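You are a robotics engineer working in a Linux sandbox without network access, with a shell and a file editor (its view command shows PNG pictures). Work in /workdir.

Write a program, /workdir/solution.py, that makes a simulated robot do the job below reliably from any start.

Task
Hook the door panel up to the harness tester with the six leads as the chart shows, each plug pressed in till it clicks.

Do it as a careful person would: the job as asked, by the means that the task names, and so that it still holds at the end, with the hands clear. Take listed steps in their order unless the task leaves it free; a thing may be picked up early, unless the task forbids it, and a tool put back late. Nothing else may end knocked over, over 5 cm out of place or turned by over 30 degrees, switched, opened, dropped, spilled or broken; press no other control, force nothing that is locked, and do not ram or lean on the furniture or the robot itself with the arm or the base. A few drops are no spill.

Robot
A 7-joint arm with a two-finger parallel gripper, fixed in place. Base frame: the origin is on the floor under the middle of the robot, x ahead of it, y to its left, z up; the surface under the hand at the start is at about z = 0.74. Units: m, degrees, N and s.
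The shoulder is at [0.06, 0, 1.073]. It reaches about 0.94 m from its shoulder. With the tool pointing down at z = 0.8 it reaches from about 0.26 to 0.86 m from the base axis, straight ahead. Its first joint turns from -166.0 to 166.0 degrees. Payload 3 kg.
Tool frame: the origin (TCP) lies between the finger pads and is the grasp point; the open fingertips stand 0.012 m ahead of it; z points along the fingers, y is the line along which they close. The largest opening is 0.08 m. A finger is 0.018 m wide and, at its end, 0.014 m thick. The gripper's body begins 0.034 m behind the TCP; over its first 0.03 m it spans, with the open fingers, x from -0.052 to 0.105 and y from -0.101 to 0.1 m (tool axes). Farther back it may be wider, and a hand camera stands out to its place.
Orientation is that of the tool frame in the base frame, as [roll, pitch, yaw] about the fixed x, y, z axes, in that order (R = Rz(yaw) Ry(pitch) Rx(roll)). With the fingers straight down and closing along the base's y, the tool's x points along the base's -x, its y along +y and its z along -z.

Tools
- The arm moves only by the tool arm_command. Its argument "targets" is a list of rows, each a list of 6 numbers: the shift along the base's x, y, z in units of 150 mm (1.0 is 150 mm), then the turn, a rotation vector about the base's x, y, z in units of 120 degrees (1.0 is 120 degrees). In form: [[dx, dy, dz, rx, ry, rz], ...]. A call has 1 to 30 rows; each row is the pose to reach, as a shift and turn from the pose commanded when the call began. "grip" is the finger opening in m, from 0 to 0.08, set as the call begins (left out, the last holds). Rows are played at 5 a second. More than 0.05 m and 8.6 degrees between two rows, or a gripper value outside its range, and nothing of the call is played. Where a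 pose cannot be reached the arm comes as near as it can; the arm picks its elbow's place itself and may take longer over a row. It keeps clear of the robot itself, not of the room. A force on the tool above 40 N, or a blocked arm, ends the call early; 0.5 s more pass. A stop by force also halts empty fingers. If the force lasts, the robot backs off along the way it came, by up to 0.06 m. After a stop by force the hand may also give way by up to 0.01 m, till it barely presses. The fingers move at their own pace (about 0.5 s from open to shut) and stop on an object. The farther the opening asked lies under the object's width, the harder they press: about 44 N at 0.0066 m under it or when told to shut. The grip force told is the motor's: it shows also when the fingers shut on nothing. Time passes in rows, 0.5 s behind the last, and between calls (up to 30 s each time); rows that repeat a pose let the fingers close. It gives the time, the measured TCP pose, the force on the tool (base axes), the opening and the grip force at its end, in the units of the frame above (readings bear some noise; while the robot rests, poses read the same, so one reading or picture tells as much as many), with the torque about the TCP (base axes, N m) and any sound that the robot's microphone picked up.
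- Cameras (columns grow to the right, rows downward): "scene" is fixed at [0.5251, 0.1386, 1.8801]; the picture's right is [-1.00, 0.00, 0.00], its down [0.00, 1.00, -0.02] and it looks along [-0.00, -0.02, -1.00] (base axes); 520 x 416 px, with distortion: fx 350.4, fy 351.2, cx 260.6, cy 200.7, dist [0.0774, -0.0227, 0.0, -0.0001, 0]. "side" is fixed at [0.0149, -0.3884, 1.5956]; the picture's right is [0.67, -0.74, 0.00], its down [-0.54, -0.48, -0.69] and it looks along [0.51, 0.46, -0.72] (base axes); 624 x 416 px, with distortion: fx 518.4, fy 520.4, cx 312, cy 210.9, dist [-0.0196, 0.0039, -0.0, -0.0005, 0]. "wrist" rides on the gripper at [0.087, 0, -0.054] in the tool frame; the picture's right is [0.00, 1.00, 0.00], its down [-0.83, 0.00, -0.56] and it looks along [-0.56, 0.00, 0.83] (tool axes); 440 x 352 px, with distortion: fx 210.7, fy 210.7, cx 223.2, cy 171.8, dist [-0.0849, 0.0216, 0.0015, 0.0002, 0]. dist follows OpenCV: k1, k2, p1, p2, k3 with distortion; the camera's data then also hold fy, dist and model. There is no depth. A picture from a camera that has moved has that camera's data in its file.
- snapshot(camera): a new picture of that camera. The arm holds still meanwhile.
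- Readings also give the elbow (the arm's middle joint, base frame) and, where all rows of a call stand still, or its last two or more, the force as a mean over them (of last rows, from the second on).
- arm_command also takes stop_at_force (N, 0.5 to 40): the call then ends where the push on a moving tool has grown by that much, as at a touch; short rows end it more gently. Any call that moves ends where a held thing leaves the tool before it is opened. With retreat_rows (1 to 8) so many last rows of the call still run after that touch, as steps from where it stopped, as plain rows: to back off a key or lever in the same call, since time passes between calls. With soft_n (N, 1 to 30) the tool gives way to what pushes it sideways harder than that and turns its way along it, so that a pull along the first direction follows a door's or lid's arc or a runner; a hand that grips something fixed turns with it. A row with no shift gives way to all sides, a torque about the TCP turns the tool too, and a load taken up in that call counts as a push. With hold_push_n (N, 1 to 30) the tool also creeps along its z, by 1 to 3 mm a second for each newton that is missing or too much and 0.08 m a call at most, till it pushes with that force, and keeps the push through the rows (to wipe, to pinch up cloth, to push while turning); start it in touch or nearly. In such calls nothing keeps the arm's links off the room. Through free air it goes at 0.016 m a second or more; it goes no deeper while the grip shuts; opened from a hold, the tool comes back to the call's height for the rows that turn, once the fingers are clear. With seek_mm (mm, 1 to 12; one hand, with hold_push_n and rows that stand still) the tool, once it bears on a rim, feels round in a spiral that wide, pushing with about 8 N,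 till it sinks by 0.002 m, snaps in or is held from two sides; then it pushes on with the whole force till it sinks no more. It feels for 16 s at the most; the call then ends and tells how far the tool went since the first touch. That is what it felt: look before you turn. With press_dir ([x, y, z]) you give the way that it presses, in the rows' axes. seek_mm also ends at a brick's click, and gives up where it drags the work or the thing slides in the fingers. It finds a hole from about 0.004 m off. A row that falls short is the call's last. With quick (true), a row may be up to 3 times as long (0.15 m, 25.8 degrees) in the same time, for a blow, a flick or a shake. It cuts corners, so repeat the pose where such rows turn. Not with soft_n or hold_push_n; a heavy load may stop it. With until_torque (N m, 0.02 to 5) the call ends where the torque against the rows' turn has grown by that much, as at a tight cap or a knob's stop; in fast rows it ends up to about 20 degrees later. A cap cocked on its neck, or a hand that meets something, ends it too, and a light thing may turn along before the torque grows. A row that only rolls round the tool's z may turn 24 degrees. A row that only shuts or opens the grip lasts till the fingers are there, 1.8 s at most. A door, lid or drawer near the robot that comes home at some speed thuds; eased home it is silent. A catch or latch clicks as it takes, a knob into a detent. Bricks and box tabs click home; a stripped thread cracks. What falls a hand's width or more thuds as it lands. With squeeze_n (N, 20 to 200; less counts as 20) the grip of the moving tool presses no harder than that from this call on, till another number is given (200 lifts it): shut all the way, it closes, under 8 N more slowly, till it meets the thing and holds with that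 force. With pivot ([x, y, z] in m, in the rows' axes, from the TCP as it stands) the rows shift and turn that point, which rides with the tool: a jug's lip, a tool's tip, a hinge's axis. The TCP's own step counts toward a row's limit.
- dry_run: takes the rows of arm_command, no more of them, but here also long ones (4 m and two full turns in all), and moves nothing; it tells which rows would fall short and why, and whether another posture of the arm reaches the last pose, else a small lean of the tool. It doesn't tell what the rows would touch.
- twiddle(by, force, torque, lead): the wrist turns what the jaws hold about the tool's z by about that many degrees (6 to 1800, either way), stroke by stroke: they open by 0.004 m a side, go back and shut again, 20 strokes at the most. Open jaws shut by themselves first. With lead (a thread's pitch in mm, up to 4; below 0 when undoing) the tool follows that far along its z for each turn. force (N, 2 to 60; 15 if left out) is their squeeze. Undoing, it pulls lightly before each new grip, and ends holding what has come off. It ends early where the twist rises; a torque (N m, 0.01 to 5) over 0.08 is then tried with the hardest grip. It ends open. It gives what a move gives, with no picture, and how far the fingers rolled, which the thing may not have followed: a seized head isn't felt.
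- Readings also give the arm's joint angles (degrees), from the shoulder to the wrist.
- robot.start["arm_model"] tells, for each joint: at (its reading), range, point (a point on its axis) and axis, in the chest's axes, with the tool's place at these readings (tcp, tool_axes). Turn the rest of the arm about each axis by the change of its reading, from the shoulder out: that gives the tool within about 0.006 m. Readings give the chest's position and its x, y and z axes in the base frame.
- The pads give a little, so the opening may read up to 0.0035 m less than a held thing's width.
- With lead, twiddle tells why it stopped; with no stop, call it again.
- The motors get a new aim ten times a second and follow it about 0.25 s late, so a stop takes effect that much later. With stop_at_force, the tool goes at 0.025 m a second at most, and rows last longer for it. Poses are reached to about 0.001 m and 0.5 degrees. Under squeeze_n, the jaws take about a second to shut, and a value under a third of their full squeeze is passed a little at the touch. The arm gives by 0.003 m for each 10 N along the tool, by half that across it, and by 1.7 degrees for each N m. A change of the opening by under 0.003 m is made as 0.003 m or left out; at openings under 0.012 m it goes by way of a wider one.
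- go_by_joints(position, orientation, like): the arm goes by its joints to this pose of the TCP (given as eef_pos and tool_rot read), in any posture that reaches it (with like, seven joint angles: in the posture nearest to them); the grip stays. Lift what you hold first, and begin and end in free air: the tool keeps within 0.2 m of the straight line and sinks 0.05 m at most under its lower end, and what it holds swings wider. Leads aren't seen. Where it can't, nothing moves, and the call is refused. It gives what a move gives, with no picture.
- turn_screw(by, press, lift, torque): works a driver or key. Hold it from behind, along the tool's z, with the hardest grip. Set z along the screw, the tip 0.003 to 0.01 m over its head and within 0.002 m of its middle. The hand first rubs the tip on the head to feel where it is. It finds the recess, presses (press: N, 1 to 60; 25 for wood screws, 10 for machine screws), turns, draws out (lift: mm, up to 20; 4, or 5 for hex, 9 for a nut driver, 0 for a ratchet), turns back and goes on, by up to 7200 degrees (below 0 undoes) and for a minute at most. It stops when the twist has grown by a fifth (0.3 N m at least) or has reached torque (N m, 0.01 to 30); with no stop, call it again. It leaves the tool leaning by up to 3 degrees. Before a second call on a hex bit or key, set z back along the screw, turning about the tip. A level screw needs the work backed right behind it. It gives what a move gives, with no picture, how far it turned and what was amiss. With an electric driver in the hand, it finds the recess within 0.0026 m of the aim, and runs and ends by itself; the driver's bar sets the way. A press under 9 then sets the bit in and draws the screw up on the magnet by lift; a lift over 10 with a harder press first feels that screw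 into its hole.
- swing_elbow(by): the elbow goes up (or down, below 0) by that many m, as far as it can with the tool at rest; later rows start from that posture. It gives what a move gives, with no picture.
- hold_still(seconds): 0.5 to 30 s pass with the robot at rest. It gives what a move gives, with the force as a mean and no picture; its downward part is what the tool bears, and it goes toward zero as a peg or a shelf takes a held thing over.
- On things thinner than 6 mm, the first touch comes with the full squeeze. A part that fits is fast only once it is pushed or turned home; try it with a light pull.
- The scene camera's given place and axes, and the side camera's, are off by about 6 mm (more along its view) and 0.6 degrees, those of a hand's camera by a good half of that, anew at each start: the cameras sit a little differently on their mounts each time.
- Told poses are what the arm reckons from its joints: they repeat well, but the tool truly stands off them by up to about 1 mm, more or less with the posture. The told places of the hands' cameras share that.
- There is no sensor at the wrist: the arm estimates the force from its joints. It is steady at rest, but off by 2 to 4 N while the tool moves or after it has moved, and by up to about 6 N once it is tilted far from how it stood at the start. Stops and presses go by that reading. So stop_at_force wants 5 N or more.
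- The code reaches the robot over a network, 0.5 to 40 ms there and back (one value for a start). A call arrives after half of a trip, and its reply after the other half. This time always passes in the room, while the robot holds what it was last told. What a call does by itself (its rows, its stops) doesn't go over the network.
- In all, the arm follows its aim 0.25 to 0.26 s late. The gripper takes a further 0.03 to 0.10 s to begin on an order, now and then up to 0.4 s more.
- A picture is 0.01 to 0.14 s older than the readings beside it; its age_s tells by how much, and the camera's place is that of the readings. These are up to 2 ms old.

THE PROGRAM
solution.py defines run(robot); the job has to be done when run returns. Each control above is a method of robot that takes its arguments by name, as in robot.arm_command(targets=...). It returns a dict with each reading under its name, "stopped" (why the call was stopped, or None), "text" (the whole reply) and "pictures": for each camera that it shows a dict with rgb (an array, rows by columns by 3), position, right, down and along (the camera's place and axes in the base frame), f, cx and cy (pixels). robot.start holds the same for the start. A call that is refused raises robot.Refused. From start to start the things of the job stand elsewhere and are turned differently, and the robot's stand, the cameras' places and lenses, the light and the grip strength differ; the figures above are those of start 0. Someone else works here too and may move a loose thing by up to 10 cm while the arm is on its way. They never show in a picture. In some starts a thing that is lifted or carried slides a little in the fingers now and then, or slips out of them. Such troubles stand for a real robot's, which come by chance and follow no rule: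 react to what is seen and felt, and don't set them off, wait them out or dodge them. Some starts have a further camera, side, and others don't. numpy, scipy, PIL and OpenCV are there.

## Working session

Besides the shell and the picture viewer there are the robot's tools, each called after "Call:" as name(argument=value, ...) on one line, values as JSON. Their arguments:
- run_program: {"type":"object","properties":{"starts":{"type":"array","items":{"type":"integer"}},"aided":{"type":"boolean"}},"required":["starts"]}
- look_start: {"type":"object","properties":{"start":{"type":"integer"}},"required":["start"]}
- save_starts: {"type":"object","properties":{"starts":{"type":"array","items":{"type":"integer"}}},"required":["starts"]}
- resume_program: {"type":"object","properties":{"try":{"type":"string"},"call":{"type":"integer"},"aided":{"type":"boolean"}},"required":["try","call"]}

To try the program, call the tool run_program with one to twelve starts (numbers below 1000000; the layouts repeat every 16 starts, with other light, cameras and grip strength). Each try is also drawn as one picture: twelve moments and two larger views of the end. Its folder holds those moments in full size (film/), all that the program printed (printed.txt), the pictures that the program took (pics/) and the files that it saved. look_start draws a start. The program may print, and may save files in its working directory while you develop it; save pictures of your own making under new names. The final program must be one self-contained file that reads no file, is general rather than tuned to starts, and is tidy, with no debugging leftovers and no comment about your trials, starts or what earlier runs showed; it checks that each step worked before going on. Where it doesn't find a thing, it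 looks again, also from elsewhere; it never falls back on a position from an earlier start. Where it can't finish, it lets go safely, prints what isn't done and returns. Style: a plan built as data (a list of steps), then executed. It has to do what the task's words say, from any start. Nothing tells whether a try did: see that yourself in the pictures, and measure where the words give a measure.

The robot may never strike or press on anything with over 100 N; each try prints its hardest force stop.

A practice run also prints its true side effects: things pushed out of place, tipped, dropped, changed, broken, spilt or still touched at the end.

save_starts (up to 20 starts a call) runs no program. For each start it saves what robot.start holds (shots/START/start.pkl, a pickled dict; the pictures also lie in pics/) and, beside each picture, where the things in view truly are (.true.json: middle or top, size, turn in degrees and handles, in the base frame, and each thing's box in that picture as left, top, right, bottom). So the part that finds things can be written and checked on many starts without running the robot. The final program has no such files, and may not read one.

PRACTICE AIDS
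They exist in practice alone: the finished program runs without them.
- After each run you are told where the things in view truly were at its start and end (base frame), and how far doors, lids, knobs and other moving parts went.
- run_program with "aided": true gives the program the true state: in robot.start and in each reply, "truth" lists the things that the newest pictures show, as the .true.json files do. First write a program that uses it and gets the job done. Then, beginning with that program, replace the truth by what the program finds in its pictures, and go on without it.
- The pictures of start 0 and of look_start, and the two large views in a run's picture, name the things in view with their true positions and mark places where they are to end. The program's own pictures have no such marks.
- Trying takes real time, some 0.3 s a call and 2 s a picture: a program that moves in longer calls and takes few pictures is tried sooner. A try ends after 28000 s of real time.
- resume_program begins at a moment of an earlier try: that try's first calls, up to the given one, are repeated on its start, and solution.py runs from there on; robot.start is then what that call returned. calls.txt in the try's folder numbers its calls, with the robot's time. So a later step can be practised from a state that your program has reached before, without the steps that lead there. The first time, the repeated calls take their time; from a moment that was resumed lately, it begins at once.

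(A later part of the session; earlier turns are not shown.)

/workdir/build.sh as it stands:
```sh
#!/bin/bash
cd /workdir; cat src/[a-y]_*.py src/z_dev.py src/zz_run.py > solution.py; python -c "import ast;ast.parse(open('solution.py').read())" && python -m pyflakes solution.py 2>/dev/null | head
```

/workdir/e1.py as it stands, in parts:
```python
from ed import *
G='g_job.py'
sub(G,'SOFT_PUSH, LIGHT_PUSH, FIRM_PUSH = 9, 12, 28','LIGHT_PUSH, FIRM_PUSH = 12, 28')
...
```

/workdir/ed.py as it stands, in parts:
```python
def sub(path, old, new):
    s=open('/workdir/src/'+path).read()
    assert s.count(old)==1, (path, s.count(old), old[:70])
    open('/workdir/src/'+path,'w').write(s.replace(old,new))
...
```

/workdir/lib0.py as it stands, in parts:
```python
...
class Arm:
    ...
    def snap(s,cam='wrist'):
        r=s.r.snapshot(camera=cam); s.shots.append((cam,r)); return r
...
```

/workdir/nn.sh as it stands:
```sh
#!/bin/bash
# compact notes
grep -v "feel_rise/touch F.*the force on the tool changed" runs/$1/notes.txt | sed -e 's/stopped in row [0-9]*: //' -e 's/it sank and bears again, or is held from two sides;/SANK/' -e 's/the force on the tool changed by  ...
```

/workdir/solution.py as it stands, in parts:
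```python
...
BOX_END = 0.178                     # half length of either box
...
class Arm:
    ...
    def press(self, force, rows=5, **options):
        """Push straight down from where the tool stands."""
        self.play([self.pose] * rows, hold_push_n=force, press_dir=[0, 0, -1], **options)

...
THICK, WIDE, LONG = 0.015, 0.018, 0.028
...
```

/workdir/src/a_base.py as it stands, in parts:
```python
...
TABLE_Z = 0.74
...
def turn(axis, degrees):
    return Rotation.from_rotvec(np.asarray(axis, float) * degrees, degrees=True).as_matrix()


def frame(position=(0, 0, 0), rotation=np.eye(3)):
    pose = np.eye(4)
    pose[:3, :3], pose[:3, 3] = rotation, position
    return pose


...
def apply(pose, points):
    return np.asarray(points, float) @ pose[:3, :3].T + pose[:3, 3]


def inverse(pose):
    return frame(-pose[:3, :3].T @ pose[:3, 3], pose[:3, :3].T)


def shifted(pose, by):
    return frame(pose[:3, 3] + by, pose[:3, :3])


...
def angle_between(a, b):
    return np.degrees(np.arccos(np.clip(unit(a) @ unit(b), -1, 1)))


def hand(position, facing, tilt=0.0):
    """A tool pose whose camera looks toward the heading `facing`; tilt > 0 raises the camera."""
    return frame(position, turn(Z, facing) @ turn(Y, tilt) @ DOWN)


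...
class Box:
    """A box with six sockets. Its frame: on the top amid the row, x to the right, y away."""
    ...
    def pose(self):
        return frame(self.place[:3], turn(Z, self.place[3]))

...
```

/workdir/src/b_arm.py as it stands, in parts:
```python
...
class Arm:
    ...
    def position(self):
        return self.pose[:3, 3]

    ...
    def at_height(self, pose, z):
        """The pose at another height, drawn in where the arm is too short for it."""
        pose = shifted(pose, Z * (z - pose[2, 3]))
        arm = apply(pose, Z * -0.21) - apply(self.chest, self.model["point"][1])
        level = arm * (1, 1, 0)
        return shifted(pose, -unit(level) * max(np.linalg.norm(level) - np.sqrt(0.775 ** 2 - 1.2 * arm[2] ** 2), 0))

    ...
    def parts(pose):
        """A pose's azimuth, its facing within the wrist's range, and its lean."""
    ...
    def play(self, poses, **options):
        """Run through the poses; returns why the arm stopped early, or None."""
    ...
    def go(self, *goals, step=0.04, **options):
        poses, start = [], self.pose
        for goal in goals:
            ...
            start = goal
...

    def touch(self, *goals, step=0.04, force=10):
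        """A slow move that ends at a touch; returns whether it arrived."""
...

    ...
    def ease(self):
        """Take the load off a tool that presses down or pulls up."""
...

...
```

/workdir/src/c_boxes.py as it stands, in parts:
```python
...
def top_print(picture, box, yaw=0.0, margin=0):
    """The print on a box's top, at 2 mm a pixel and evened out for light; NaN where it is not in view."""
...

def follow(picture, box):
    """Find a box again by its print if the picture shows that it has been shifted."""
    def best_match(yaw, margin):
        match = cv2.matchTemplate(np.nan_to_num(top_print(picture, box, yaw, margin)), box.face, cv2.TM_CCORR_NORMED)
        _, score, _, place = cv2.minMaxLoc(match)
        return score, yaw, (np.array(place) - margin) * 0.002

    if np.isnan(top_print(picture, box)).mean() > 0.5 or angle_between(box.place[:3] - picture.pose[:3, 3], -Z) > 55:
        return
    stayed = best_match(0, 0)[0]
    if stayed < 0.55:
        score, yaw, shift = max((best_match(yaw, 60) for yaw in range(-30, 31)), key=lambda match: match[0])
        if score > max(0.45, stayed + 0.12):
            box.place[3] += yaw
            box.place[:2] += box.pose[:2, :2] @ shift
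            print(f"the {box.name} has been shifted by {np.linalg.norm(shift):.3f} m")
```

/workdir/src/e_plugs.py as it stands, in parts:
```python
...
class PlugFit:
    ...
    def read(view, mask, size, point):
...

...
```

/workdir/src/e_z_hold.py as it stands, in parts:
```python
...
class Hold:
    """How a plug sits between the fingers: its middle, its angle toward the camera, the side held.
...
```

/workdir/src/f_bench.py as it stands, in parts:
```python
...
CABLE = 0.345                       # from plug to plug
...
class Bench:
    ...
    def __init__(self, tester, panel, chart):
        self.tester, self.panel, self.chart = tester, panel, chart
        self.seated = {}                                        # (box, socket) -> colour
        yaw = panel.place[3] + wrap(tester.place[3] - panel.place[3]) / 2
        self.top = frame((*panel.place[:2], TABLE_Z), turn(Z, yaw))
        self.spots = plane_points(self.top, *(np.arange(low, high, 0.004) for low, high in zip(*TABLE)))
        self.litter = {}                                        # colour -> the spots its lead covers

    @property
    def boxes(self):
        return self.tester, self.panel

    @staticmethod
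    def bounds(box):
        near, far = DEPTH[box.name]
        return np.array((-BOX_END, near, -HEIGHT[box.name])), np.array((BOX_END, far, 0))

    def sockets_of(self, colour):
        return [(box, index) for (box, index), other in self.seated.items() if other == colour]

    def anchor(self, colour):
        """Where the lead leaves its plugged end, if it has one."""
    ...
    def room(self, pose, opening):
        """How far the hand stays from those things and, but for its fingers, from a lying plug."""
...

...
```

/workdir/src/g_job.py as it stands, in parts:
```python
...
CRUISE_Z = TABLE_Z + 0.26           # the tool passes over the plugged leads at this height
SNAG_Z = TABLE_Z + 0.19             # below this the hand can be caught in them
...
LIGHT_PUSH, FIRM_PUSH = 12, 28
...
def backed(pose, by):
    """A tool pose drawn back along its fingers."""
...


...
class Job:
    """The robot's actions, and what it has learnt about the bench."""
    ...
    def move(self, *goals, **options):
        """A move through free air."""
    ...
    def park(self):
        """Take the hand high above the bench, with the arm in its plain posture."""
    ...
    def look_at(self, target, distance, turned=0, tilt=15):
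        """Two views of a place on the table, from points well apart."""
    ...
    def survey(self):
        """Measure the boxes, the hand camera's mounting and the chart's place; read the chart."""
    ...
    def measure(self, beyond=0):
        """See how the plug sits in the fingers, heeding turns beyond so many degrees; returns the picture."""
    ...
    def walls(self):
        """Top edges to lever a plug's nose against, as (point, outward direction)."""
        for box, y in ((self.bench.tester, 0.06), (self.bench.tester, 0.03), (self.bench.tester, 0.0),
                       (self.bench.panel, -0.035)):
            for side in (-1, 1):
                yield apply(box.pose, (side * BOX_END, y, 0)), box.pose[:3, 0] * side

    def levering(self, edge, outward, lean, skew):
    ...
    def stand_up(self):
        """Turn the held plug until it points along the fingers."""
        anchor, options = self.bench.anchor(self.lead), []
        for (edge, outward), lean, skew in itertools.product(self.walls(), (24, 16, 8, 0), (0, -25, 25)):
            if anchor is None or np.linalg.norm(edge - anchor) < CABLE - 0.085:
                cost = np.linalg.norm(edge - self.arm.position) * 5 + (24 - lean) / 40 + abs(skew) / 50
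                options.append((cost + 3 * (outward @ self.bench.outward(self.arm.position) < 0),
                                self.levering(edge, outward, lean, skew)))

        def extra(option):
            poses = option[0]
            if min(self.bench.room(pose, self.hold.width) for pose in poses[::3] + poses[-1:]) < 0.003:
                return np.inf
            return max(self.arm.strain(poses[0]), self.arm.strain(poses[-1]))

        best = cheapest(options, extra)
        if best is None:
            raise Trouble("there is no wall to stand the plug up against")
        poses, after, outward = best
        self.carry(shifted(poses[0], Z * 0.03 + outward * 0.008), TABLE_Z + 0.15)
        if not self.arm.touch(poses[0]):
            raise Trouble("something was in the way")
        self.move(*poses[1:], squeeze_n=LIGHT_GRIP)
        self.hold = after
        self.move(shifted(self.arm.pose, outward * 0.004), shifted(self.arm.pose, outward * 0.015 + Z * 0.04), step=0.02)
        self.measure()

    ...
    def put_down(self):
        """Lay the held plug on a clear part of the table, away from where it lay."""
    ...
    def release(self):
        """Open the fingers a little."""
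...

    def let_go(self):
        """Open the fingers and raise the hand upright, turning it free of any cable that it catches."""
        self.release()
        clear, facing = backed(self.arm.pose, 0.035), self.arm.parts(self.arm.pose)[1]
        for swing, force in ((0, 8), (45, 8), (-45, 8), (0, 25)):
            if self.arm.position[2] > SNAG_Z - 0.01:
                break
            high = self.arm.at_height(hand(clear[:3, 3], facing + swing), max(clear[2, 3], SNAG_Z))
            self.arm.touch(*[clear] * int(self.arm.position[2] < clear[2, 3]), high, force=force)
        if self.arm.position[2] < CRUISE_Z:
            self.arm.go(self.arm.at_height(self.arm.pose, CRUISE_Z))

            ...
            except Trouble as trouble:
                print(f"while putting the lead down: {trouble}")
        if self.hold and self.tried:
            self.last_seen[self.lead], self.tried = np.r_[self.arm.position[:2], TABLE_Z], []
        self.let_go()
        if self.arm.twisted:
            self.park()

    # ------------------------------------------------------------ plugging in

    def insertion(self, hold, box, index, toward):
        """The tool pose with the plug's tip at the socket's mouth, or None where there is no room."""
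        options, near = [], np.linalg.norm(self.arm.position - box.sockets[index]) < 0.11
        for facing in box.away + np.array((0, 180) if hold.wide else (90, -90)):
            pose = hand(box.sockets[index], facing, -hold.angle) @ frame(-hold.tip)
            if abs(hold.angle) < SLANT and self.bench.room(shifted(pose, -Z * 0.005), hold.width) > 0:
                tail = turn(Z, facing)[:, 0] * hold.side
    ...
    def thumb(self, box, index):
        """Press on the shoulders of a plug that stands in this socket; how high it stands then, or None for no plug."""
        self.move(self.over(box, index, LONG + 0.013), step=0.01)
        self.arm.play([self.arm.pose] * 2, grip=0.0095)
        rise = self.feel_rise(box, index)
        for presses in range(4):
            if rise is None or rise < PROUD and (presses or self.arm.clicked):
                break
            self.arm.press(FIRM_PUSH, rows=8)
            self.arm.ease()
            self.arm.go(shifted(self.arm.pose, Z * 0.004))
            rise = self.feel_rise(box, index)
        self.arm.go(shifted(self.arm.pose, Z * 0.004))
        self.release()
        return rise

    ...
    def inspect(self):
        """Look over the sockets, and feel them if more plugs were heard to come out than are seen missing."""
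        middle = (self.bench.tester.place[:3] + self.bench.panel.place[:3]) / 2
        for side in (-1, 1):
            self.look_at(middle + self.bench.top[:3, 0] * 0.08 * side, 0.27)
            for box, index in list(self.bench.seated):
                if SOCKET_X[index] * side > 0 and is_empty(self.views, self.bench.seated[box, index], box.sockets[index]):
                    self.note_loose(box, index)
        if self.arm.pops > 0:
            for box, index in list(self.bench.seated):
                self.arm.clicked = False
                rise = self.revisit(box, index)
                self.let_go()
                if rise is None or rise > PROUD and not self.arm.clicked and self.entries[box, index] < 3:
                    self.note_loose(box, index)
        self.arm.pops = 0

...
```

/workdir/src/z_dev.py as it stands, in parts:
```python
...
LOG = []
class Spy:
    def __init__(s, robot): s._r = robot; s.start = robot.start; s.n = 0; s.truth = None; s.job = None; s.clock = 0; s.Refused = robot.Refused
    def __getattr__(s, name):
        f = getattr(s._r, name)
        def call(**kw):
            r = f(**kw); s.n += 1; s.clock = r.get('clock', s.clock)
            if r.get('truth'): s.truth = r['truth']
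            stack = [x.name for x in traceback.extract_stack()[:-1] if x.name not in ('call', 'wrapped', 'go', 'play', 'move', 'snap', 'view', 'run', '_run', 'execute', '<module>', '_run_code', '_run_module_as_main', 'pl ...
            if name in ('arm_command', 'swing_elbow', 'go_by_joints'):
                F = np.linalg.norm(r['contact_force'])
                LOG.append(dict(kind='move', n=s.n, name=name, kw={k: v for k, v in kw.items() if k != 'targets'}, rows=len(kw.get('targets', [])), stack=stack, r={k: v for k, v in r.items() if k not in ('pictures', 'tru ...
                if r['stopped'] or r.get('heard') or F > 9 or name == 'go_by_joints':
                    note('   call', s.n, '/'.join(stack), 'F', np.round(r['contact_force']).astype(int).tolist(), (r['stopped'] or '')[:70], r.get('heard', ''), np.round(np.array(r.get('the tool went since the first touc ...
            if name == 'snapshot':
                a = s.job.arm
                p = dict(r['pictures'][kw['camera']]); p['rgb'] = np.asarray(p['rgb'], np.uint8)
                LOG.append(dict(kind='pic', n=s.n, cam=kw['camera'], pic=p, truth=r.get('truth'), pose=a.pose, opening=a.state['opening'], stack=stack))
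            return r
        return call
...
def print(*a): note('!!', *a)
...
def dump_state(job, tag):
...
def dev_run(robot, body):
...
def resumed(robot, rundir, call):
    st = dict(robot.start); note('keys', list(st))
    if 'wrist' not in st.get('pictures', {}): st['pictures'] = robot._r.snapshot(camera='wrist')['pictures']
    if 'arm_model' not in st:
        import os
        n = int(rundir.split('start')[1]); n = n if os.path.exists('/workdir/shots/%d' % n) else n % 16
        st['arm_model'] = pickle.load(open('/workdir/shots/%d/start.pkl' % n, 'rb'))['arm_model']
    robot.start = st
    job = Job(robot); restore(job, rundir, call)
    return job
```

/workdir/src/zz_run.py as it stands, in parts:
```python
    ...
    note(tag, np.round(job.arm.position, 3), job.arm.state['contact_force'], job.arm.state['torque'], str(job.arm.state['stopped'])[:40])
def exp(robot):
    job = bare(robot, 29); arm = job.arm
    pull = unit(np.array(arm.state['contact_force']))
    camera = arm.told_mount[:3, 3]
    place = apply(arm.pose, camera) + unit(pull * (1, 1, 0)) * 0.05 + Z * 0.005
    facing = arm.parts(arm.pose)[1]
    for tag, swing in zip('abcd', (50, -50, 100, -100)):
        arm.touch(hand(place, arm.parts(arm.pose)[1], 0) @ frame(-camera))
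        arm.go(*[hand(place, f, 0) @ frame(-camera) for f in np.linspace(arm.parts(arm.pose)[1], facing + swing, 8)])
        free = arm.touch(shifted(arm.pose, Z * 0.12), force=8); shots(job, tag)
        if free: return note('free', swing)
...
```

```bash
cd /workdir && cat > e2.py <<'EOF'
from ed import *
G='g_job.py'
s=open('src/c_boxes.py').read()
a=s.index('def follow(picture, box):')
s=s[:a]+'''def follow(picture, box):
    """Find a box again by its print if the picture shows that it has been shifted."""
    def likeness(place):
        seen = top_print(picture, Box(box.name, *place))
        known = np.isfinite(seen)
        return np.corrcoef(seen[known], box.face[known])[0, 1] if known.mean() > 0.4 else 0.0

    def search(yaw):
        match = cv2.matchTemplate(np.nan_to_num(top_print(picture, box, yaw, 60)), box.face, cv2.TM_CCORR_NORMED)
        _, score, _, corner = cv2.minMaxLoc(match)
        return score, box.place + (*turn(Z, box.place[3] + yaw)[:2, :2] @ (np.array(corner) - 60) * 0.002, 0, yaw)

    def refine(place):
        units = np.array([(0.0015, 0, 0, 0), (0, 0.0015, 0, 0), (0, 0, 0, 0.6)])
        fit = minimize(lambda v: -likeness(place + v @ units), np.zeros(3), method="Nelder-Mead",
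                       options={"initial_simplex": np.eye(4, 3, -1), "xatol": 0.1, "fatol": 0.001})
        return -fit.fun, place + fit.x @ units

    if np.isnan(top_print(picture, box)).mean() > 0.5 or angle_between(box.place[:3] - picture.pose[:3, 3], -Z) > 50:
        return
    stayed = likeness(box.place)
    fits = [refine(box.place)]
    if stayed < 0.55:
        fits.append(refine(max(map(search, range(-30, 31)), key=lambda fit: fit[0])[1]))
    score, place = max(fits, key=lambda fit: fit[0])
    if score > max(0.42, stayed + 0.1):
        print(f"the {box.name} has been shifted by {np.linalg.norm((place - box.place)[:2]):.3f} m")
        box.place = place
'''
open('src/c_boxes.py','w').write(s)

s=open('src/'+G).read()
a=s.index('    def let_go(self):'); b=s.index('    # ------------------------------------------------------------ plugging in')
s=s[:a]+'''    def shed(self, facing):
        """Give a loop that has caught the camera some slack, and turn the hand about the camera to this facing."""
        camera = self.arm.told_mount[:3, 3]
        x, y, _ = apply(inverse(self.bench.top) @ self.arm.pose, camera)
        inward = np.array((np.clip(x, -0.08, 0.08) - x, 0.05 - y, 0))
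        place = apply(self.bench.top, (x, y, 0.185) + inward * 0.05 / max(np.linalg.norm(inward), 0.05))
        azimuth, now, _ = self.arm.parts(self.arm.pose)
        poses = [hand(place, step) @ frame(-camera)
                 for step in np.linspace(now, np.clip(facing, azimuth - 120, azimuth + 210), 20)]
        self.arm.touch(*itertools.takewhile(lambda pose: self.bench.room(pose, self.arm.opening) > 0, poses),
                       self.arm.pose)

    def climb_out(self):
        """Raise the hand upright out of the plugged leads, shedding any loop that it catches."""
        facing = self.arm.parts(self.arm.pose)[1]
        for swing, force in ((0, 8), (100, 8), (-100, 8), (170, 8), (-170, 8), (0, 25)):
            if (self.arm.pose @ self.arm.told_mount)[2, 3] > SNAG_Z + 0.045:
                return
            if swing:
                self.shed(facing + swing)
            upright = hand(self.arm.position, self.arm.parts(self.arm.pose)[1])
            self.arm.touch(self.arm.at_height(upright, max(upright[2, 3], SNAG_Z)), force=force)

    def let_go(self):
        """Open the fingers and raise the hand."""
        self.release()
        if self.arm.position[2] < SNAG_Z:
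            self.arm.touch(backed(self.arm.pose, 0.035), force=8)
        self.climb_out()
        if self.arm.position[2] < CRUISE_Z:
            self.arm.go(self.arm.at_height(self.arm.pose, CRUISE_Z))

    def recover(self):
        """Get the hand empty and clear after a step that failed, and see whether the boxes have stayed put."""
        if self.arm.slipped:
            self.arm.play([self.arm.pose] * 5)
        self.arm.ease()
        if self.hold and self.arm.opening > 0.0008:
            try:
                self.climb_out()
                self.put_down()
            except Trouble as trouble:
                print(f"while putting the lead down: {trouble}")
        if self.hold and self.tried:
            self.last_seen[self.lead], self.tried = np.r_[self.arm.position[:2], TABLE_Z], []
        self.let_go()
        if self.arm.twisted:
            self.park()
        if self.bench:
            self.look_at(self.bench.middle, 0.3)

'''+s[b:]
open('src/'+G,'w').write(s)
EOF
python e2.py; grep -n "middle = (self.bench" src/g_job.py
```

```text
681:        middle = (self.bench.tester.place[:3] + self.bench.panel.place[:3]) / 2
```

```bash
cd /workdir && cat > e3.py <<'EOF'
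from ed import *
G='g_job.py'
sub(G,'''        poses = [hand(place, step) @ frame(-camera)
                 for step in np.linspace(now, np.clip(facing, azimuth - 120, azimuth + 210), 20)]
        self.arm.touch(*itertools.takewhile(lambda pose: self.bench.room(pose, self.arm.opening) > 0, poses),
                       self.arm.pose)
''','''        poses = (hand(place, step) @ frame(-camera)
                 for step in np.linspace(now, np.clip(facing, azimuth - 120, azimuth + 210), 20))
        self.arm.touch(self.arm.pose, *itertools.takewhile(lambda pose: self.bench.room(pose, WIDE) > 0, poses))
''')
sub(G,'''        middle = (self.bench.tester.place[:3] + self.bench.panel.place[:3]) / 2
''','')
sub(G,'self.look_at(middle + self.bench.top','self.look_at(self.bench.middle + self.bench.top')
sub('f_bench.py','''    @staticmethod
    def bounds(box):''','''    @property
    def middle(self):
        return (self.tester.place[:3] + self.panel.place[:3]) / 2

    @staticmethod
    def bounds(box):''')
sub(G,'''        self.move(shifted(self.arm.pose, outward * 0.004), shifted(self.arm.pose, outward * 0.015 + Z * 0.04), step=0.02)
''','''        self.move(shifted(self.arm.pose, outward * 0.004), shifted(self.arm.pose, outward * 0.008 + Z * 0.012))
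        self.climb_out()
''')
sub(G,'''        """Top edges to lever a plug's nose against, as (point, outward direction)."""
        for box, y in ((self.bench.tester, 0.06), (self.bench.tester, 0.03), (self.bench.tester, 0.0),
                       (self.bench.panel, -0.035)):
            for side in (-1, 1):
                yield apply(box.pose, (side * BOX_END, y, 0)), box.pose[:3, 0] * side
''','''        """Top edges to lever a plug's nose against, as (point, outward direction, cost of being near the sockets)."""
        for box, y, cost in ((self.bench.tester, 0.065, 0), (self.bench.tester, 0.03, 0.4), (self.bench.tester, 0.0, 0.7),
                             (self.bench.panel, -0.035, 0.7)):
            for side in (-1, 1):
                yield apply(box.pose, (side * BOX_END, y, 0)), box.pose[:3, 0] * side, cost
''')
sub(G,'''        for (edge, outward), lean, skew in itertools.product(self.walls(), (24, 16, 8, 0), (0, -25, 25)):
            if anchor is None or np.linalg.norm(edge - anchor) < CABLE - 0.085:
                cost = np.linalg.norm''','''        for (edge, outward, cost), lean, skew in itertools.product(self.walls(), (24, 16, 8, 0), (0, -25, 25)):
            if anchor is None or np.linalg.norm(edge - anchor) < CABLE - 0.085:
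                cost += np.linalg.norm''')
sub(G,'''            self.arm.press(FIRM_PUSH, rows=8)
''','''            self.arm.press(FIRM_PUSH, rows=8)
            if presses:
                self.arm.go(*[shifted(self.arm.pose, Z * -0.003)] * 4, step=0.001)
''')
s=open('src/z_dev.py').read()
s=s.replace("p['rgb'] = np.asarray(p['rgb'], np.uint8)","p['rgb'] = Jpeg(np.asarray(p['rgb'], np.uint8))")
s=s.replace("class Spy:","""class Jpeg:
    def __init__(s, rgb): s.buf = cv2.imencode('.jpg', rgb, [cv2.IMWRITE_JPEG_QUALITY, 97, cv2.IMWRITE_JPEG_SAMPLING_FACTOR, cv2.IMWRITE_JPEG_SAMPLING_FACTOR_444])[1]
    def __reduce__(s): return eval, ("__import__('cv2').imdecode(__import__('numpy').frombuffer(b, 'uint8'), 1)", {'b': s.buf.tobytes()})
class Spy:""")
open('src/z_dev.py','w').write(s)
open('src/zz_run.py','w').write('''def exp(robot):
    job = Job(robot)
    job.survey(); dump_state(job, ('white', 'panel', 4))
def run(robot): dev_run(robot, exp)
''')
EOF
python e3.py && ./build.sh && python - <<'EOF'
import re
src=open('/workdir/solution.py').read()
g={'__name__':'x'}
exec(src,g)
import pickle,numpy as np
j=g['Jpeg'](np.random.randint(0,255,(20,20,3),dtype=np.uint8))
print(pickle.loads(pickle.dumps(j)).shape)
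EOF
```

```text
(20, 20, 3)
```

Call:
run_program(starts=[29,30,32,34,35,39], aided=true)

```text
start 29: the program ran to its end; ended at 29 s after 18 calls; force stops 0; side effects: none; picture: runs/037_start29/film.png
truly, at the start (base frame, m): red lead middle [0.027, 0.609, 0.743]; red plug middle [0.12, 0.546, 0.747], turned -80.0 degrees; red plug middle [0.136, 0.582, 0.747], turned 15.0 degrees; green lead middle [0.169, 0.741, 0.743]; green plug middle [0.172, 0.629, 0.747], turned 87.0 degrees; green plug middle [0.211, 0.637, 0.747], turned 82.0 degrees; white lead middle [0.15, 0.754, 0.745]; white plug middle [0.257, 0.713, 0.748], turned -10.0 degrees; white plug middle [0.262, 0.76, 0.748], turned -11.0 degrees; yellow lead middle [0.558, 0.084, 0.743]; yellow plug middle [0.47, 0.155, 0.747], turned -29.0 degrees; yellow plug middle [0.5, 0.181, 0.747], turned -87.0 degrees; orange lead middle [0.607, 0.19, 0.743]; orange plug middle [0.527, 0.269, 0.747], turned -35.0 degrees; orange plug middle [0.56, 0.292, 0.747], turned -93.0 degrees; blue lead middle [0.747, 0.253, 0.743]
truly, at the end (base frame, m): red lead middle [0.027, 0.609, 0.743]; red plug middle [0.12, 0.546, 0.747], turned -80.0 degrees; red plug middle [0.136, 0.582, 0.747], turned 15.0 degrees; green lead middle [0.169, 0.741, 0.743]; green plug middle [0.172, 0.629, 0.747], turned 87.0 degrees; green plug middle [0.211, 0.637, 0.747], turned 82.0 degrees; white lead middle [0.15, 0.754, 0.745]; white plug middle [0.257, 0.713, 0.748], turned -10.0 degrees; white plug middle [0.262, 0.76, 0.748], turned -11.0 degrees; yellow lead middle [0.558, 0.084, 0.743]; yellow plug middle [0.47, 0.155, 0.747], turned -29.0 degrees; yellow plug middle [0.5, 0.181, 0.747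], turned -87.0 degrees; orange lead middle [0.607, 0.19, 0.743]; orange plug middle [0.527, 0.269, 0.747], turned -35.0 degrees; orange plug middle [0.56, 0.292, 0.747], turned -93.0 degrees; blue lead middle [0.747, 0.253, 0.743]

start 30: the program ran to its end; ended at 28 s after 17 calls; force stops 0; side effects: none; picture: runs/037_start30/film.png
truly, at the start (base frame, m): red lead middle [-0.038, 0.591, 0.745]; red plug middle [0.047, 0.517, 0.747], turned -122.0 degrees; red plug middle [0.066, 0.552, 0.747], turned 180.0 degrees; green lead middle [0.032, 0.618, 0.744]; green plug middle [0.134, 0.574, 0.747], turned 13.0 degrees; green plug middle [0.145, 0.612, 0.747], turned 120.0 degrees; white lead middle [0.116, 0.744, 0.743]; white plug middle [0.211, 0.685, 0.747], turned -95.0 degrees; white plug middle [0.226, 0.722, 0.747], turned 20.0 degrees; yellow lead middle [0.498, 0.088, 0.743]; yellow plug middle [0.445, 0.187, 0.747], turned -52.0 degrees; yellow plug middle [0.483, 0.199, 0.747], turned -110.0 degrees; orange lead middle [0.657, 0.238, 0.743]; orange plug middle [0.546, 0.245, 0.747], turned -16.0 degrees; orange plug middle [0.555, 0.284, 0.747], turned 171.0 degrees; blue lead middle [0.709, 0.306, 0.743]
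truly, at the end (base frame, m): red lead middle [-0.038, 0.591, 0.745]; red plug middle [0.047, 0.517, 0.747], turned -122.0 degrees; red plug middle [0.066, 0.552, 0.747], turned 180.0 degrees; green lead middle [0.032, 0.618, 0.744]; green plug middle [0.134, 0.574, 0.747], turned 13.0 degrees; green plug middle [0.145, 0.612, 0.747], turned 120.0 degrees; white lead middle [0.116, 0.744, 0.743]; white plug middle [0.211, 0.685, 0.747], turned -95.0 degrees; white plug middle [0.226, 0.722, 0.747], turned 20.0 degrees; yellow lead middle [0.498, 0.088, 0.743]; yellow plug middle [0.445, 0.187, 0.747], turned -52.0 degrees; yellow plug middle [0.483, 0.199, 0.747], turned -110.0 degrees; orange lead middle [0.657, 0.238, 0.743]; orange plug middle [0.546, 0.245, 0.747], turned -16.0 degrees; orange plug middle [0.555, 0.284, 0.747], turned 171.0 degrees; blue lead middle [0.709, 0.306, 0.743]

start 32: the program ran to its end; ended at 29 s after 18 calls; force stops 0; side effects: none; picture: runs/037_start32/film.png
truly, at the start (base frame, m): red lead middle [0.433, 0.527, 0.745]; red plug middle [0.411, 0.418, 0.747], turned 69.0 degrees; red plug middle [0.451, 0.417, 0.747], turned -1.0 degrees; green lead middle [0.494, 0.555, 0.744]; green plug middle [0.529, 0.455, 0.747], turned -42.0 degrees; green plug middle [0.565, 0.463, 0.747], turned 117.0 degrees; white lead middle [0.645, 0.487, 0.743]; white plug middle [0.603, 0.382, 0.747], turned -175.0 degrees; white plug middle [0.642, 0.374, 0.747], turned -60.0 degrees; yellow lead middle [0.483, -0.266, 0.743]; yellow plug middle [0.46, -0.156, 0.747], turned 95.0 degrees; yellow plug middle [0.5, -0.155, 0.747], turned -156.0 degrees; orange lead middle [0.439, -0.184, 0.744]; orange plug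 middle [0.439, -0.072, 0.747], turned 70.0 degrees; orange plug middle [0.478, -0.083, 0.747], turned 105.0 degrees; blue lead middle [0.723, -0.23, 0.743]
truly, at the end (base frame, m): red lead middle [0.433, 0.527, 0.745]; red plug middle [0.411, 0.418, 0.747], turned 69.0 degrees; red plug middle [0.451, 0.417, 0.747], turned -1.0 degrees; green lead middle [0.494, 0.555, 0.744]; green plug middle [0.529, 0.455, 0.747], turned -42.0 degrees; green plug middle [0.565, 0.463, 0.747], turned 117.0 degrees; white lead middle [0.645, 0.487, 0.743]; white plug middle [0.603, 0.382, 0.747], turned -175.0 degrees; white plug middle [0.642, 0.374, 0.747], turned -60.0 degrees; yellow lead middle [0.483, -0.266, 0.743]; yellow plug middle [0.46, -0.156, 0.747], turned 95.0 degrees; yellow plug middle [0.5, -0.155, 0.747], turned -156.0 degrees; orange lead middle [0.439, -0.184, 0.744]; orange plug middle [0.439, -0.072, 0.747], turned 70.0 degrees; orange plug middle [0.478, -0.083, 0.747], turned 105.0 degrees; blue lead middle [0.723, -0.23, 0.743]

start 34: the program ran to its end; ended at 28 s after 17 calls; force stops 0; side effects: none; picture: runs/037_start34/film.png
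truly, at the start (base frame, m): red lead middle [0.047, 0.524, 0.743]; red plug middle [0.067, 0.414, 0.747], turned -125.0 degrees; red plug middle [0.105, 0.428, 0.747], turned -30.0 degrees; green lead middle [0.15, 0.627, 0.745]; green plug middle [0.175, 0.527, 0.747], turned 43.0 degrees; green plug middle [0.221, 0.531, 0.747], turned 33.0 degrees; white lead middle [0.163, 0.657, 0.744]; white plug middle [0.242, 0.577, 0.748], turned -37.0 degrees; white plug middle [0.264, 0.609, 0.747], turned 130.0 degrees; yellow lead middle [0.54, 0.044, 0.743]; yellow plug middle [0.43, 0.069, 0.747], turned -3.0 degrees; yellow plug middle [0.446, 0.106, 0.747], turned -61.0 degrees; orange lead middle [0.682, 0.093, 0.743]; orange plug middle [0.583, 0.147, 0.747], turned -19.0 degrees; orange plug middle [0.608, 0.178, 0.747], turned -77.0 degrees; blue lead middle [0.692, 0.251, 0.743]
truly, at the end (base frame, m): red lead middle [0.047, 0.524, 0.743]; red plug middle [0.067, 0.414, 0.747], turned -125.0 degrees; red plug middle [0.105, 0.428, 0.747], turned -30.0 degrees; green lead middle [0.15, 0.627, 0.745]; green plug middle [0.175, 0.527, 0.747], turned 43.0 degrees; green plug middle [0.221, 0.531, 0.747], turned 33.0 degrees; white lead middle [0.163, 0.657, 0.744]; white plug middle [0.242, 0.577, 0.748], turned -37.0 degrees; white plug middle [0.264, 0.609, 0.747], turned 130.0 degrees; yellow lead middle [0.54, 0.044, 0.743]; yellow plug middle [0.43, 0.069, 0.747], turned -3.0 degrees; yellow plug middle [0.446, 0.106, 0.747], turned -61.0 degrees; orange lead middle [0.682, 0.093, 0.743]; orange plug middle [0.583, 0.147, 0.747], turned -19.0 degrees; orange plug middle [0.608, 0.178, 0.747], turned -77.0 degrees; blue lead middle [0.692, 0.251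, 0.743]

start 35: the program ran to its end; ended at 28 s after 17 calls; force stops 0; side effects: none; picture: runs/037_start35/film.png
truly, at the start (base frame, m): red lead middle [0.067, 0.562, 0.743]; red plug middle [0.17, 0.518, 0.747], turned -81.0 degrees; red plug middle [0.179, 0.557, 0.747], turned 25.0 degrees; green lead middle [0.228, 0.642, 0.743]; green plug middle [0.27, 0.538, 0.747], turned -131.0 degrees; green plug middle [0.304, 0.56, 0.747], turned -16.0 degrees; white lead middle [0.285, 0.724, 0.743]; white plug middle [0.326, 0.62, 0.747], turned -132.0 degrees; white plug middle [0.36, 0.641, 0.747], turned -17.0 degrees; yellow lead middle [0.669, 0.056, 0.744]; yellow plug middle [0.562, 0.088, 0.747], turned 65.0 degrees; yellow plug middle [0.579, 0.124, 0.747], turned -15.0 degrees; orange lead middle [0.708, 0.079, 0.744]; orange plug middle [0.657, 0.179, 0.747], turned 131.0 degrees; orange plug middle [0.695, 0.19, 0.747], turned 180.0 degrees; blue lead middle [0.775, 0.207, 0.743]
truly, at the end (base frame, m): red lead middle [0.067, 0.562, 0.743]; red plug middle [0.17, 0.518, 0.747], turned -81.0 degrees; red plug middle [0.179, 0.557, 0.747], turned 25.0 degrees; green lead middle [0.228, 0.642, 0.743]; green plug middle [0.27, 0.538, 0.747], turned -131.0 degrees; green plug middle [0.304, 0.56, 0.747], turned -16.0 degrees; white lead middle [0.285, 0.724, 0.743]; white plug middle [0.326, 0.62, 0.747], turned -132.0 degrees; white plug middle [0.36, 0.641, 0.747], turned -17.0 degrees; yellow lead middle [0.669, 0.056, 0.744]; yellow plug middle [0.562, 0.088, 0.747], turned 65.0 degrees; yellow plug middle [0.579, 0.124, 0.747], turned -15.0 degrees; orange lead middle [0.708, 0.079, 0.744]; orange plug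 middle [0.657, 0.179, 0.747], turned 131.0 degrees; orange plug middle [0.695, 0.19, 0.747], turned 180.0 degrees; blue lead middle [0.775, 0.207, 0.743]

start 39: the program ran to its end; ended at 27 s after 17 calls; force stops 0; side effects: none; picture: runs/037_start39/film.png
truly, at the start (base frame, m): red lead middle [0.064, 0.615, 0.743]; red plug middle [0.168, 0.572, 0.747], turned 132.0 degrees; red plug middle [0.176, 0.612, 0.747], turned -143.0 degrees; green lead middle [0.192, 0.619, 0.743]; green plug middle [0.196, 0.508, 0.747], turned 80.0 degrees; green plug middle [0.227, 0.534, 0.747], turned -162.0 degrees; white lead middle [0.212, 0.743, 0.743]; white plug middle [0.283, 0.656, 0.747], turned -114.0 degrees; white plug middle [0.309, 0.687, 0.747], turned 1.0 degrees; yellow lead middle [0.635, 0.056, 0.744]; yellow plug middle [0.567, 0.145, 0.747], turned 40.0 degrees; yellow plug middle [0.592, 0.158, 0.747], turned -39.0 degrees; orange lead middle [0.615, 0.128, 0.743]; orange plug middle [0.543, 0.215, 0.747], turned 111.0 degrees; orange plug middle [0.578, 0.233, 0.747], turned 155.0 degrees; blue lead middle [0.818, 0.302, 0.743]
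truly, at the end (base frame, m): red lead middle [0.064, 0.615, 0.743]; red plug middle [0.168, 0.572, 0.747], turned 132.0 degrees; red plug middle [0.176, 0.612, 0.747], turned -143.0 degrees; green lead middle [0.192, 0.619, 0.743]; green plug middle [0.196, 0.508, 0.747], turned 80.0 degrees; green plug middle [0.227, 0.534, 0.747], turned -162.0 degrees; white lead middle [0.212, 0.743, 0.743]; white plug middle [0.283, 0.656, 0.747], turned -114.0 degrees; white plug middle [0.309, 0.687, 0.747], turned 1.0 degrees; yellow lead middle [0.635, 0.056, 0.744]; yellow plug middle [0.567, 0.145, 0.747], turned 40.0 degrees; yellow plug middle [0.592, 0.158, 0.747], turned -39.0 degrees; orange lead middle [0.615, 0.128, 0.743]; orange plug middle [0.543, 0.215, 0.747], turned 111.0 degrees; orange plug middle [0.578, 0.233, 0.747], turned 155.0 degrees; blue lead middle [0.818, 0.302, 0.743]
```

```bash
cd /workdir && for p in 32:378 34:394 39:475 30:308 39:296; do grep "^${p#*:} " runs/031_start${p%:*}/calls.txt; done; ./nn.sh 031_start35 160 | awk '/call 289 /,/== yellow tester/'; cat >> src/z_dev.py <<'EOF'
ORDER = [('white', 'panel', 4), ('white', 'tester', 2), ('blue', 'panel', 1), ('blue', 'tester', 3), ('red', 'panel', 0), ('red', 'tester', 1), ('green', 'panel', 5), ('green', 'tester', 4), ('yellow', 'tester', 0), ('yellow', 'panel', 2), ('orange', 'tester', 5), ('orange', 'panel', 3)]
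def moment(robot, cases):
    for start, call, step in cases:
        clock = [float(l.split()[1]) for l in open('/workdir/runs/031_start%d/calls.txt' % start) if l.split()[0] == str(call)][0]
        if abs(clock - robot.start['clock']) < 0.11: break
    job = resumed(robot, '037_start%d' % start, call); b = job.bench
    b.seated = {(getattr(b, n), i): c for c, n, i in ORDER[:step]}
    job.lead, name, index = ORDER[step]
    dump_state(job, ORDER[step]); job.hold = Hold((-0.002, 0, 0.009), 10, job.arm.opening > 0.0162)
    return job, getattr(b, name), index
EOF
cat > src/zz_run.py <<'EOF'
CASES = [(32, 378, 7), (34, 394, 7), (39, 475, 10), (30, 308, 7), (39, 296, 7), (35, 308, 7)]
def exp(robot):
    job, box, index = moment(robot, CASES); arm = job.arm
    job.measure()
    job.move(shifted(arm.pose, Z * 0.05)); job.snap()
    job.move(shifted(arm.pose, Z * 0.04 + arm.pose[:3, 1] * 0.04)); job.snap()
    job.move(shifted(arm.pose, arm.pose[:3, 1] * -0.08)); job.snap()
def run(robot): dev_run(robot, exp)
EOF
sed -i "s/st = dict(robot.start); note('keys', list(st))/st = dict(robot.start)/" src/z_dev.py; ./build.sh
```

```text
378 792.3 s arm_command
394 783.7 s arm_command
475 957.8 s arm_command
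308 640.2 s arm_command
296 597.6 s arm_command
== green tester 5 call 289 t 579 q [-9,30,21,89,-11,63,-128]
 grasp@294 plug [0.38,0.06,0.009] r 0.76 head 20 pitch 0 xup 0.00 | ang 80 w0 lean 10 open 24 of 1 err [[-1.4,0.4,2.0]]
 call 299 pick/come_round/touch F [-3,5,8] 
 hold@302 [1.2,0.5,11.4] 75 w1 ov139 guess [4.0,7.0] 80 match 0.36 used | err [-2.8,0.8,2.1] tilt 85 true 90
 hold@308 [-10.1,-0.2,15.1] 10 w1 ov43 guess [-6.0,18.0] 4 match 0.30 used | err [-1.4,-0.2,0.5] tilt 10 true 10
 hold@312 [-9.5,0.1,14.2] 9 w1 ov54 guess [-10.0,15.0] 10 match 0.33 used | err [-1.0,-0.2,-0.9] tilt 1 true 0
 call 315 seat/enter F [-2,2,1] SANK [0.8,1.0,-6.2]
 felt@319 2.7
 call 320 seat/thumb F [-6,0,29] snap
 call 321 seat/thumb/ease F [-2,2,11] 
 felt@323 0.7
 call 326 let_go/touch F [-1,4,0] TOUCH 
 call 327 let_go/touch F [0,3,-3] the force on the tool changed by as much as was ask 
== yellow tester 1 call 329 t 664 q [8,20,30,106,-12,58,-130]
```

Call:
resume_program(try="031_start32", call=378, aided=true)

```text
start 32: the program ran to its end; ended at 796 s after 8 calls; force stops 0; side effects: hk green lead a is still touched; hk green lead is still touched; picture: runs/038_start32/film.png
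truly, at the start (base frame, m): red lead middle [0.433, 0.527, 0.745]; red plug middle [0.411, 0.418, 0.747], turned 69.0 degrees; red plug middle [0.451, 0.417, 0.747], turned -1.0 degrees; green lead middle [0.494, 0.555, 0.744]; green plug middle [0.529, 0.455, 0.747], turned -42.0 degrees; green plug middle [0.565, 0.463, 0.747], turned 117.0 degrees; white lead middle [0.645, 0.487, 0.743]; white plug middle [0.603, 0.382, 0.747], turned -175.0 degrees; white plug middle [0.642, 0.374, 0.747], turned -60.0 degrees; yellow lead middle [0.483, -0.266, 0.743]; yellow plug middle [0.46, -0.156, 0.747], turned 95.0 degrees; yellow plug middle [0.5, -0.155, 0.747], turned -156.0 degrees; orange lead middle [0.439, -0.184, 0.744]; orange plug middle [0.439, -0.072, 0.747], turned 70.0 degrees; orange plug middle [0.478, -0.083, 0.747], turned 105.0 degrees; blue lead middle [0.723, -0.23, 0.743]
truly, at the end (base frame, m): red lead middle [0.498, 0.21, 0.853]; red plug middle [0.497, 0.287, 0.783], turned -7.0 degrees; red plug middle [0.574, 0.225, 0.809], turned 0.0 degrees; green lead middle [0.53, 0.057, 0.909]; green plug middle [0.577, 0.098, 0.954], turned -179.0 degrees; green plug middle [0.464, 0.009, 0.783], turned -6.0 degrees; white lead middle [0.539, 0.08, 0.82]; white plug middle [0.471, 0.065, 0.783], turned -5.0 degrees; white plug middle [0.575, 0.168, 0.809], turned -178.0 degrees; yellow lead middle [0.483, -0.266, 0.743]; yellow plug middle [0.46, -0.156, 0.747], turned 95.0 degrees; yellow plug middle [0.5, -0.155, 0.747], turned 176.0 degrees; orange lead middle [0.439, -0.184, 0.744]; orange plug middle [0.439, -0.072, 0.747], turned 69.0 degrees; orange plug middle [0.478, -0.083, 0.747], turned 105.0 degrees; blue lead middle [0.572,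 0.19, 0.825]
```

Call:
resume_program(try="031_start34", call=394, aided=true)

```text
start 34: the program ran to its end; ended at 788 s after 8 calls; force stops 0; side effects: hk green lead b is still touched; hk green lead is still touched; picture: runs/039_start34/film.png
truly, at the start (base frame, m): red lead middle [0.047, 0.524, 0.743]; red plug middle [0.067, 0.414, 0.747], turned -125.0 degrees; red plug middle [0.105, 0.428, 0.747], turned -30.0 degrees; green lead middle [0.15, 0.627, 0.745]; green plug middle [0.175, 0.527, 0.747], turned 43.0 degrees; green plug middle [0.221, 0.531, 0.747], turned 33.0 degrees; white lead middle [0.163, 0.657, 0.744]; white plug middle [0.242, 0.577, 0.748], turned -37.0 degrees; white plug middle [0.264, 0.609, 0.747], turned 130.0 degrees; yellow lead middle [0.54, 0.044, 0.743]; yellow plug middle [0.43, 0.069, 0.747], turned -3.0 degrees; yellow plug middle [0.446, 0.106, 0.747], turned -61.0 degrees; orange lead middle [0.682, 0.093, 0.743]; orange plug middle [0.583, 0.147, 0.747], turned -19.0 degrees; orange plug middle [0.608, 0.178, 0.747], turned -77.0 degrees; blue lead middle [0.692, 0.251, 0.743]
truly, at the end (base frame, m): red lead middle [0.315, 0.4, 0.841]; red plug middle [0.351, 0.455, 0.809], turned -138.0 degrees; red plug middle [0.255, 0.427, 0.783], turned 43.0 degrees; green lead middle [0.421, 0.287, 0.91]; green plug middle [0.445, 0.221, 0.783], turned -136.0 degrees; green plug middle [0.439, 0.361, 0.951], turned 42.0 degrees; white lead middle [0.426, 0.324, 0.821]; white plug middle [0.406, 0.263, 0.783], turned 45.0 degrees; white plug middle [0.389, 0.413, 0.809], turned -137.0 degrees; yellow lead middle [0.54, 0.044, 0.743]; yellow plug middle [0.43, 0.069, 0.747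], turned -3.0 degrees; yellow plug middle [0.446, 0.106, 0.747], turned -62.0 degrees; orange lead middle [0.677, 0.102, 0.743]; orange plug middle [0.581, 0.164, 0.747], turned 89.0 degrees; orange plug middle [0.606, 0.182, 0.747], turned 104.0 degrees; blue lead middle [0.379, 0.398, 0.847]
```

Call:
resume_program(try="031_start39", call=475, aided=true)

```text
start 39: the program ran to its end; ended at 961 s after 8 calls; force stops 1, the hardest at 40 N; side effects: hk orange lead b is still touched; picture: runs/040_start39/film.png
truly, at the start (base frame, m): red lead middle [0.064, 0.615, 0.743]; red plug middle [0.168, 0.572, 0.747], turned 132.0 degrees; red plug middle [0.176, 0.612, 0.747], turned -143.0 degrees; green lead middle [0.192, 0.619, 0.743]; green plug middle [0.196, 0.508, 0.747], turned 80.0 degrees; green plug middle [0.227, 0.534, 0.747], turned -162.0 degrees; white lead middle [0.212, 0.743, 0.743]; white plug middle [0.283, 0.656, 0.747], turned -114.0 degrees; white plug middle [0.309, 0.687, 0.747], turned 1.0 degrees; yellow lead middle [0.635, 0.056, 0.744]; yellow plug middle [0.567, 0.145, 0.747], turned 40.0 degrees; yellow plug middle [0.592, 0.158, 0.747], turned -39.0 degrees; orange lead middle [0.615, 0.128, 0.743]; orange plug middle [0.543, 0.215, 0.747], turned 111.0 degrees; orange plug middle [0.578, 0.233, 0.747], turned 155.0 degrees; blue lead middle [0.818, 0.302, 0.743]
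truly, at the end (base frame, m): red lead middle [0.326, 0.487, 0.876]; red plug middle [0.409, 0.527, 0.809], turned -137.0 degrees; red plug middle [0.286, 0.482, 0.783], turned 50.0 degrees; green lead middle [0.542, 0.345, 0.82]; green plug middle [0.527, 0.406, 0.811], turned -136.0 degrees; green plug middle [0.501, 0.304, 0.783], turned 52.0 degrees; white lead middle [0.477, 0.417, 0.816]; white plug middle [0.458, 0.34, 0.783], turned 53.0 degrees; white plug middle [0.448, 0.487, 0.809], turned 46.0 degrees; yellow lead middle [0.384, 0.502, 0.845]; yellow plug middle [0.37, 0.567, 0.809], turned -137.0 degrees; yellow plug middle [0.372, 0.411, 0.783], turned -129.0 degrees; orange lead middle [0.643, 0.365, 0.89]; orange plug middle [0.699, 0.281, 0.755], turned -165.0 degrees; orange plug middle [0.592, 0.338, 0.954], turned 45.0 degrees; blue lead middle [0.418, 0.479, 0.828]
```

```bash
cd /workdir && ls && wc -l src/*.py && cat src/zz_run.py
```

```text
build.sh
dev.py
e1.py
e2.py
e3.py
ed.py
endpics.py
geo.py
holdset.py
last.py
lib0.py
mont.py
mv.py
nn.sh
ns.sh
old_collect.py
ovl.py
pics
runs
shorts.py
shots
show.py
solution.py
src
src_v1
src_v2
src_v3
src_v4
start0
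t_adj.py
t_boxmove.py
t_chart.py
t_chart0.py
t_col.py
t_dep.py
t_depth.py
t_dim.py
t_dim2.py
t_end.py
t_fol.py
t_hand.py
t_high.py
t_hold.py
t_hold2.py
t_insp.py
t_loc.py
t_my.py
t_pinch.py
t_pitch.py
t_plug.py
t_press.py
t_ring.py
t_rows.py
t_track.py
t_z.py
v
zoom.py
   199 src/a_base.py
   162 src/b_arm.py
   126 src/c_boxes.py
    83 src/d_chart.py
   224 src/e_plugs.py
   107 src/e_z_hold.py
   151 src/f_bench.py
   701 src/g_job.py
    53 src/h_plan.py
   133 src/z_dev.py
     8 src/zz_run.py
  1947 total
CASES = [(32, 378, 7), (34, 394, 7), (39, 475, 10), (30, 308, 7), (39, 296, 7), (35, 308, 7)]
def exp(robot):
    job, box, index = moment(robot, CASES); arm = job.arm
    job.measure()
    job.move(shifted(arm.pose, Z * 0.05)); job.snap()
    job.move(shifted(arm.pose, Z * 0.04 + arm.pose[:3, 1] * 0.04)); job.snap()
    job.move(shifted(arm.pose, arm.pose[:3, 1] * -0.08)); job.snap()
def run(robot): dev_run(robot, exp)
```

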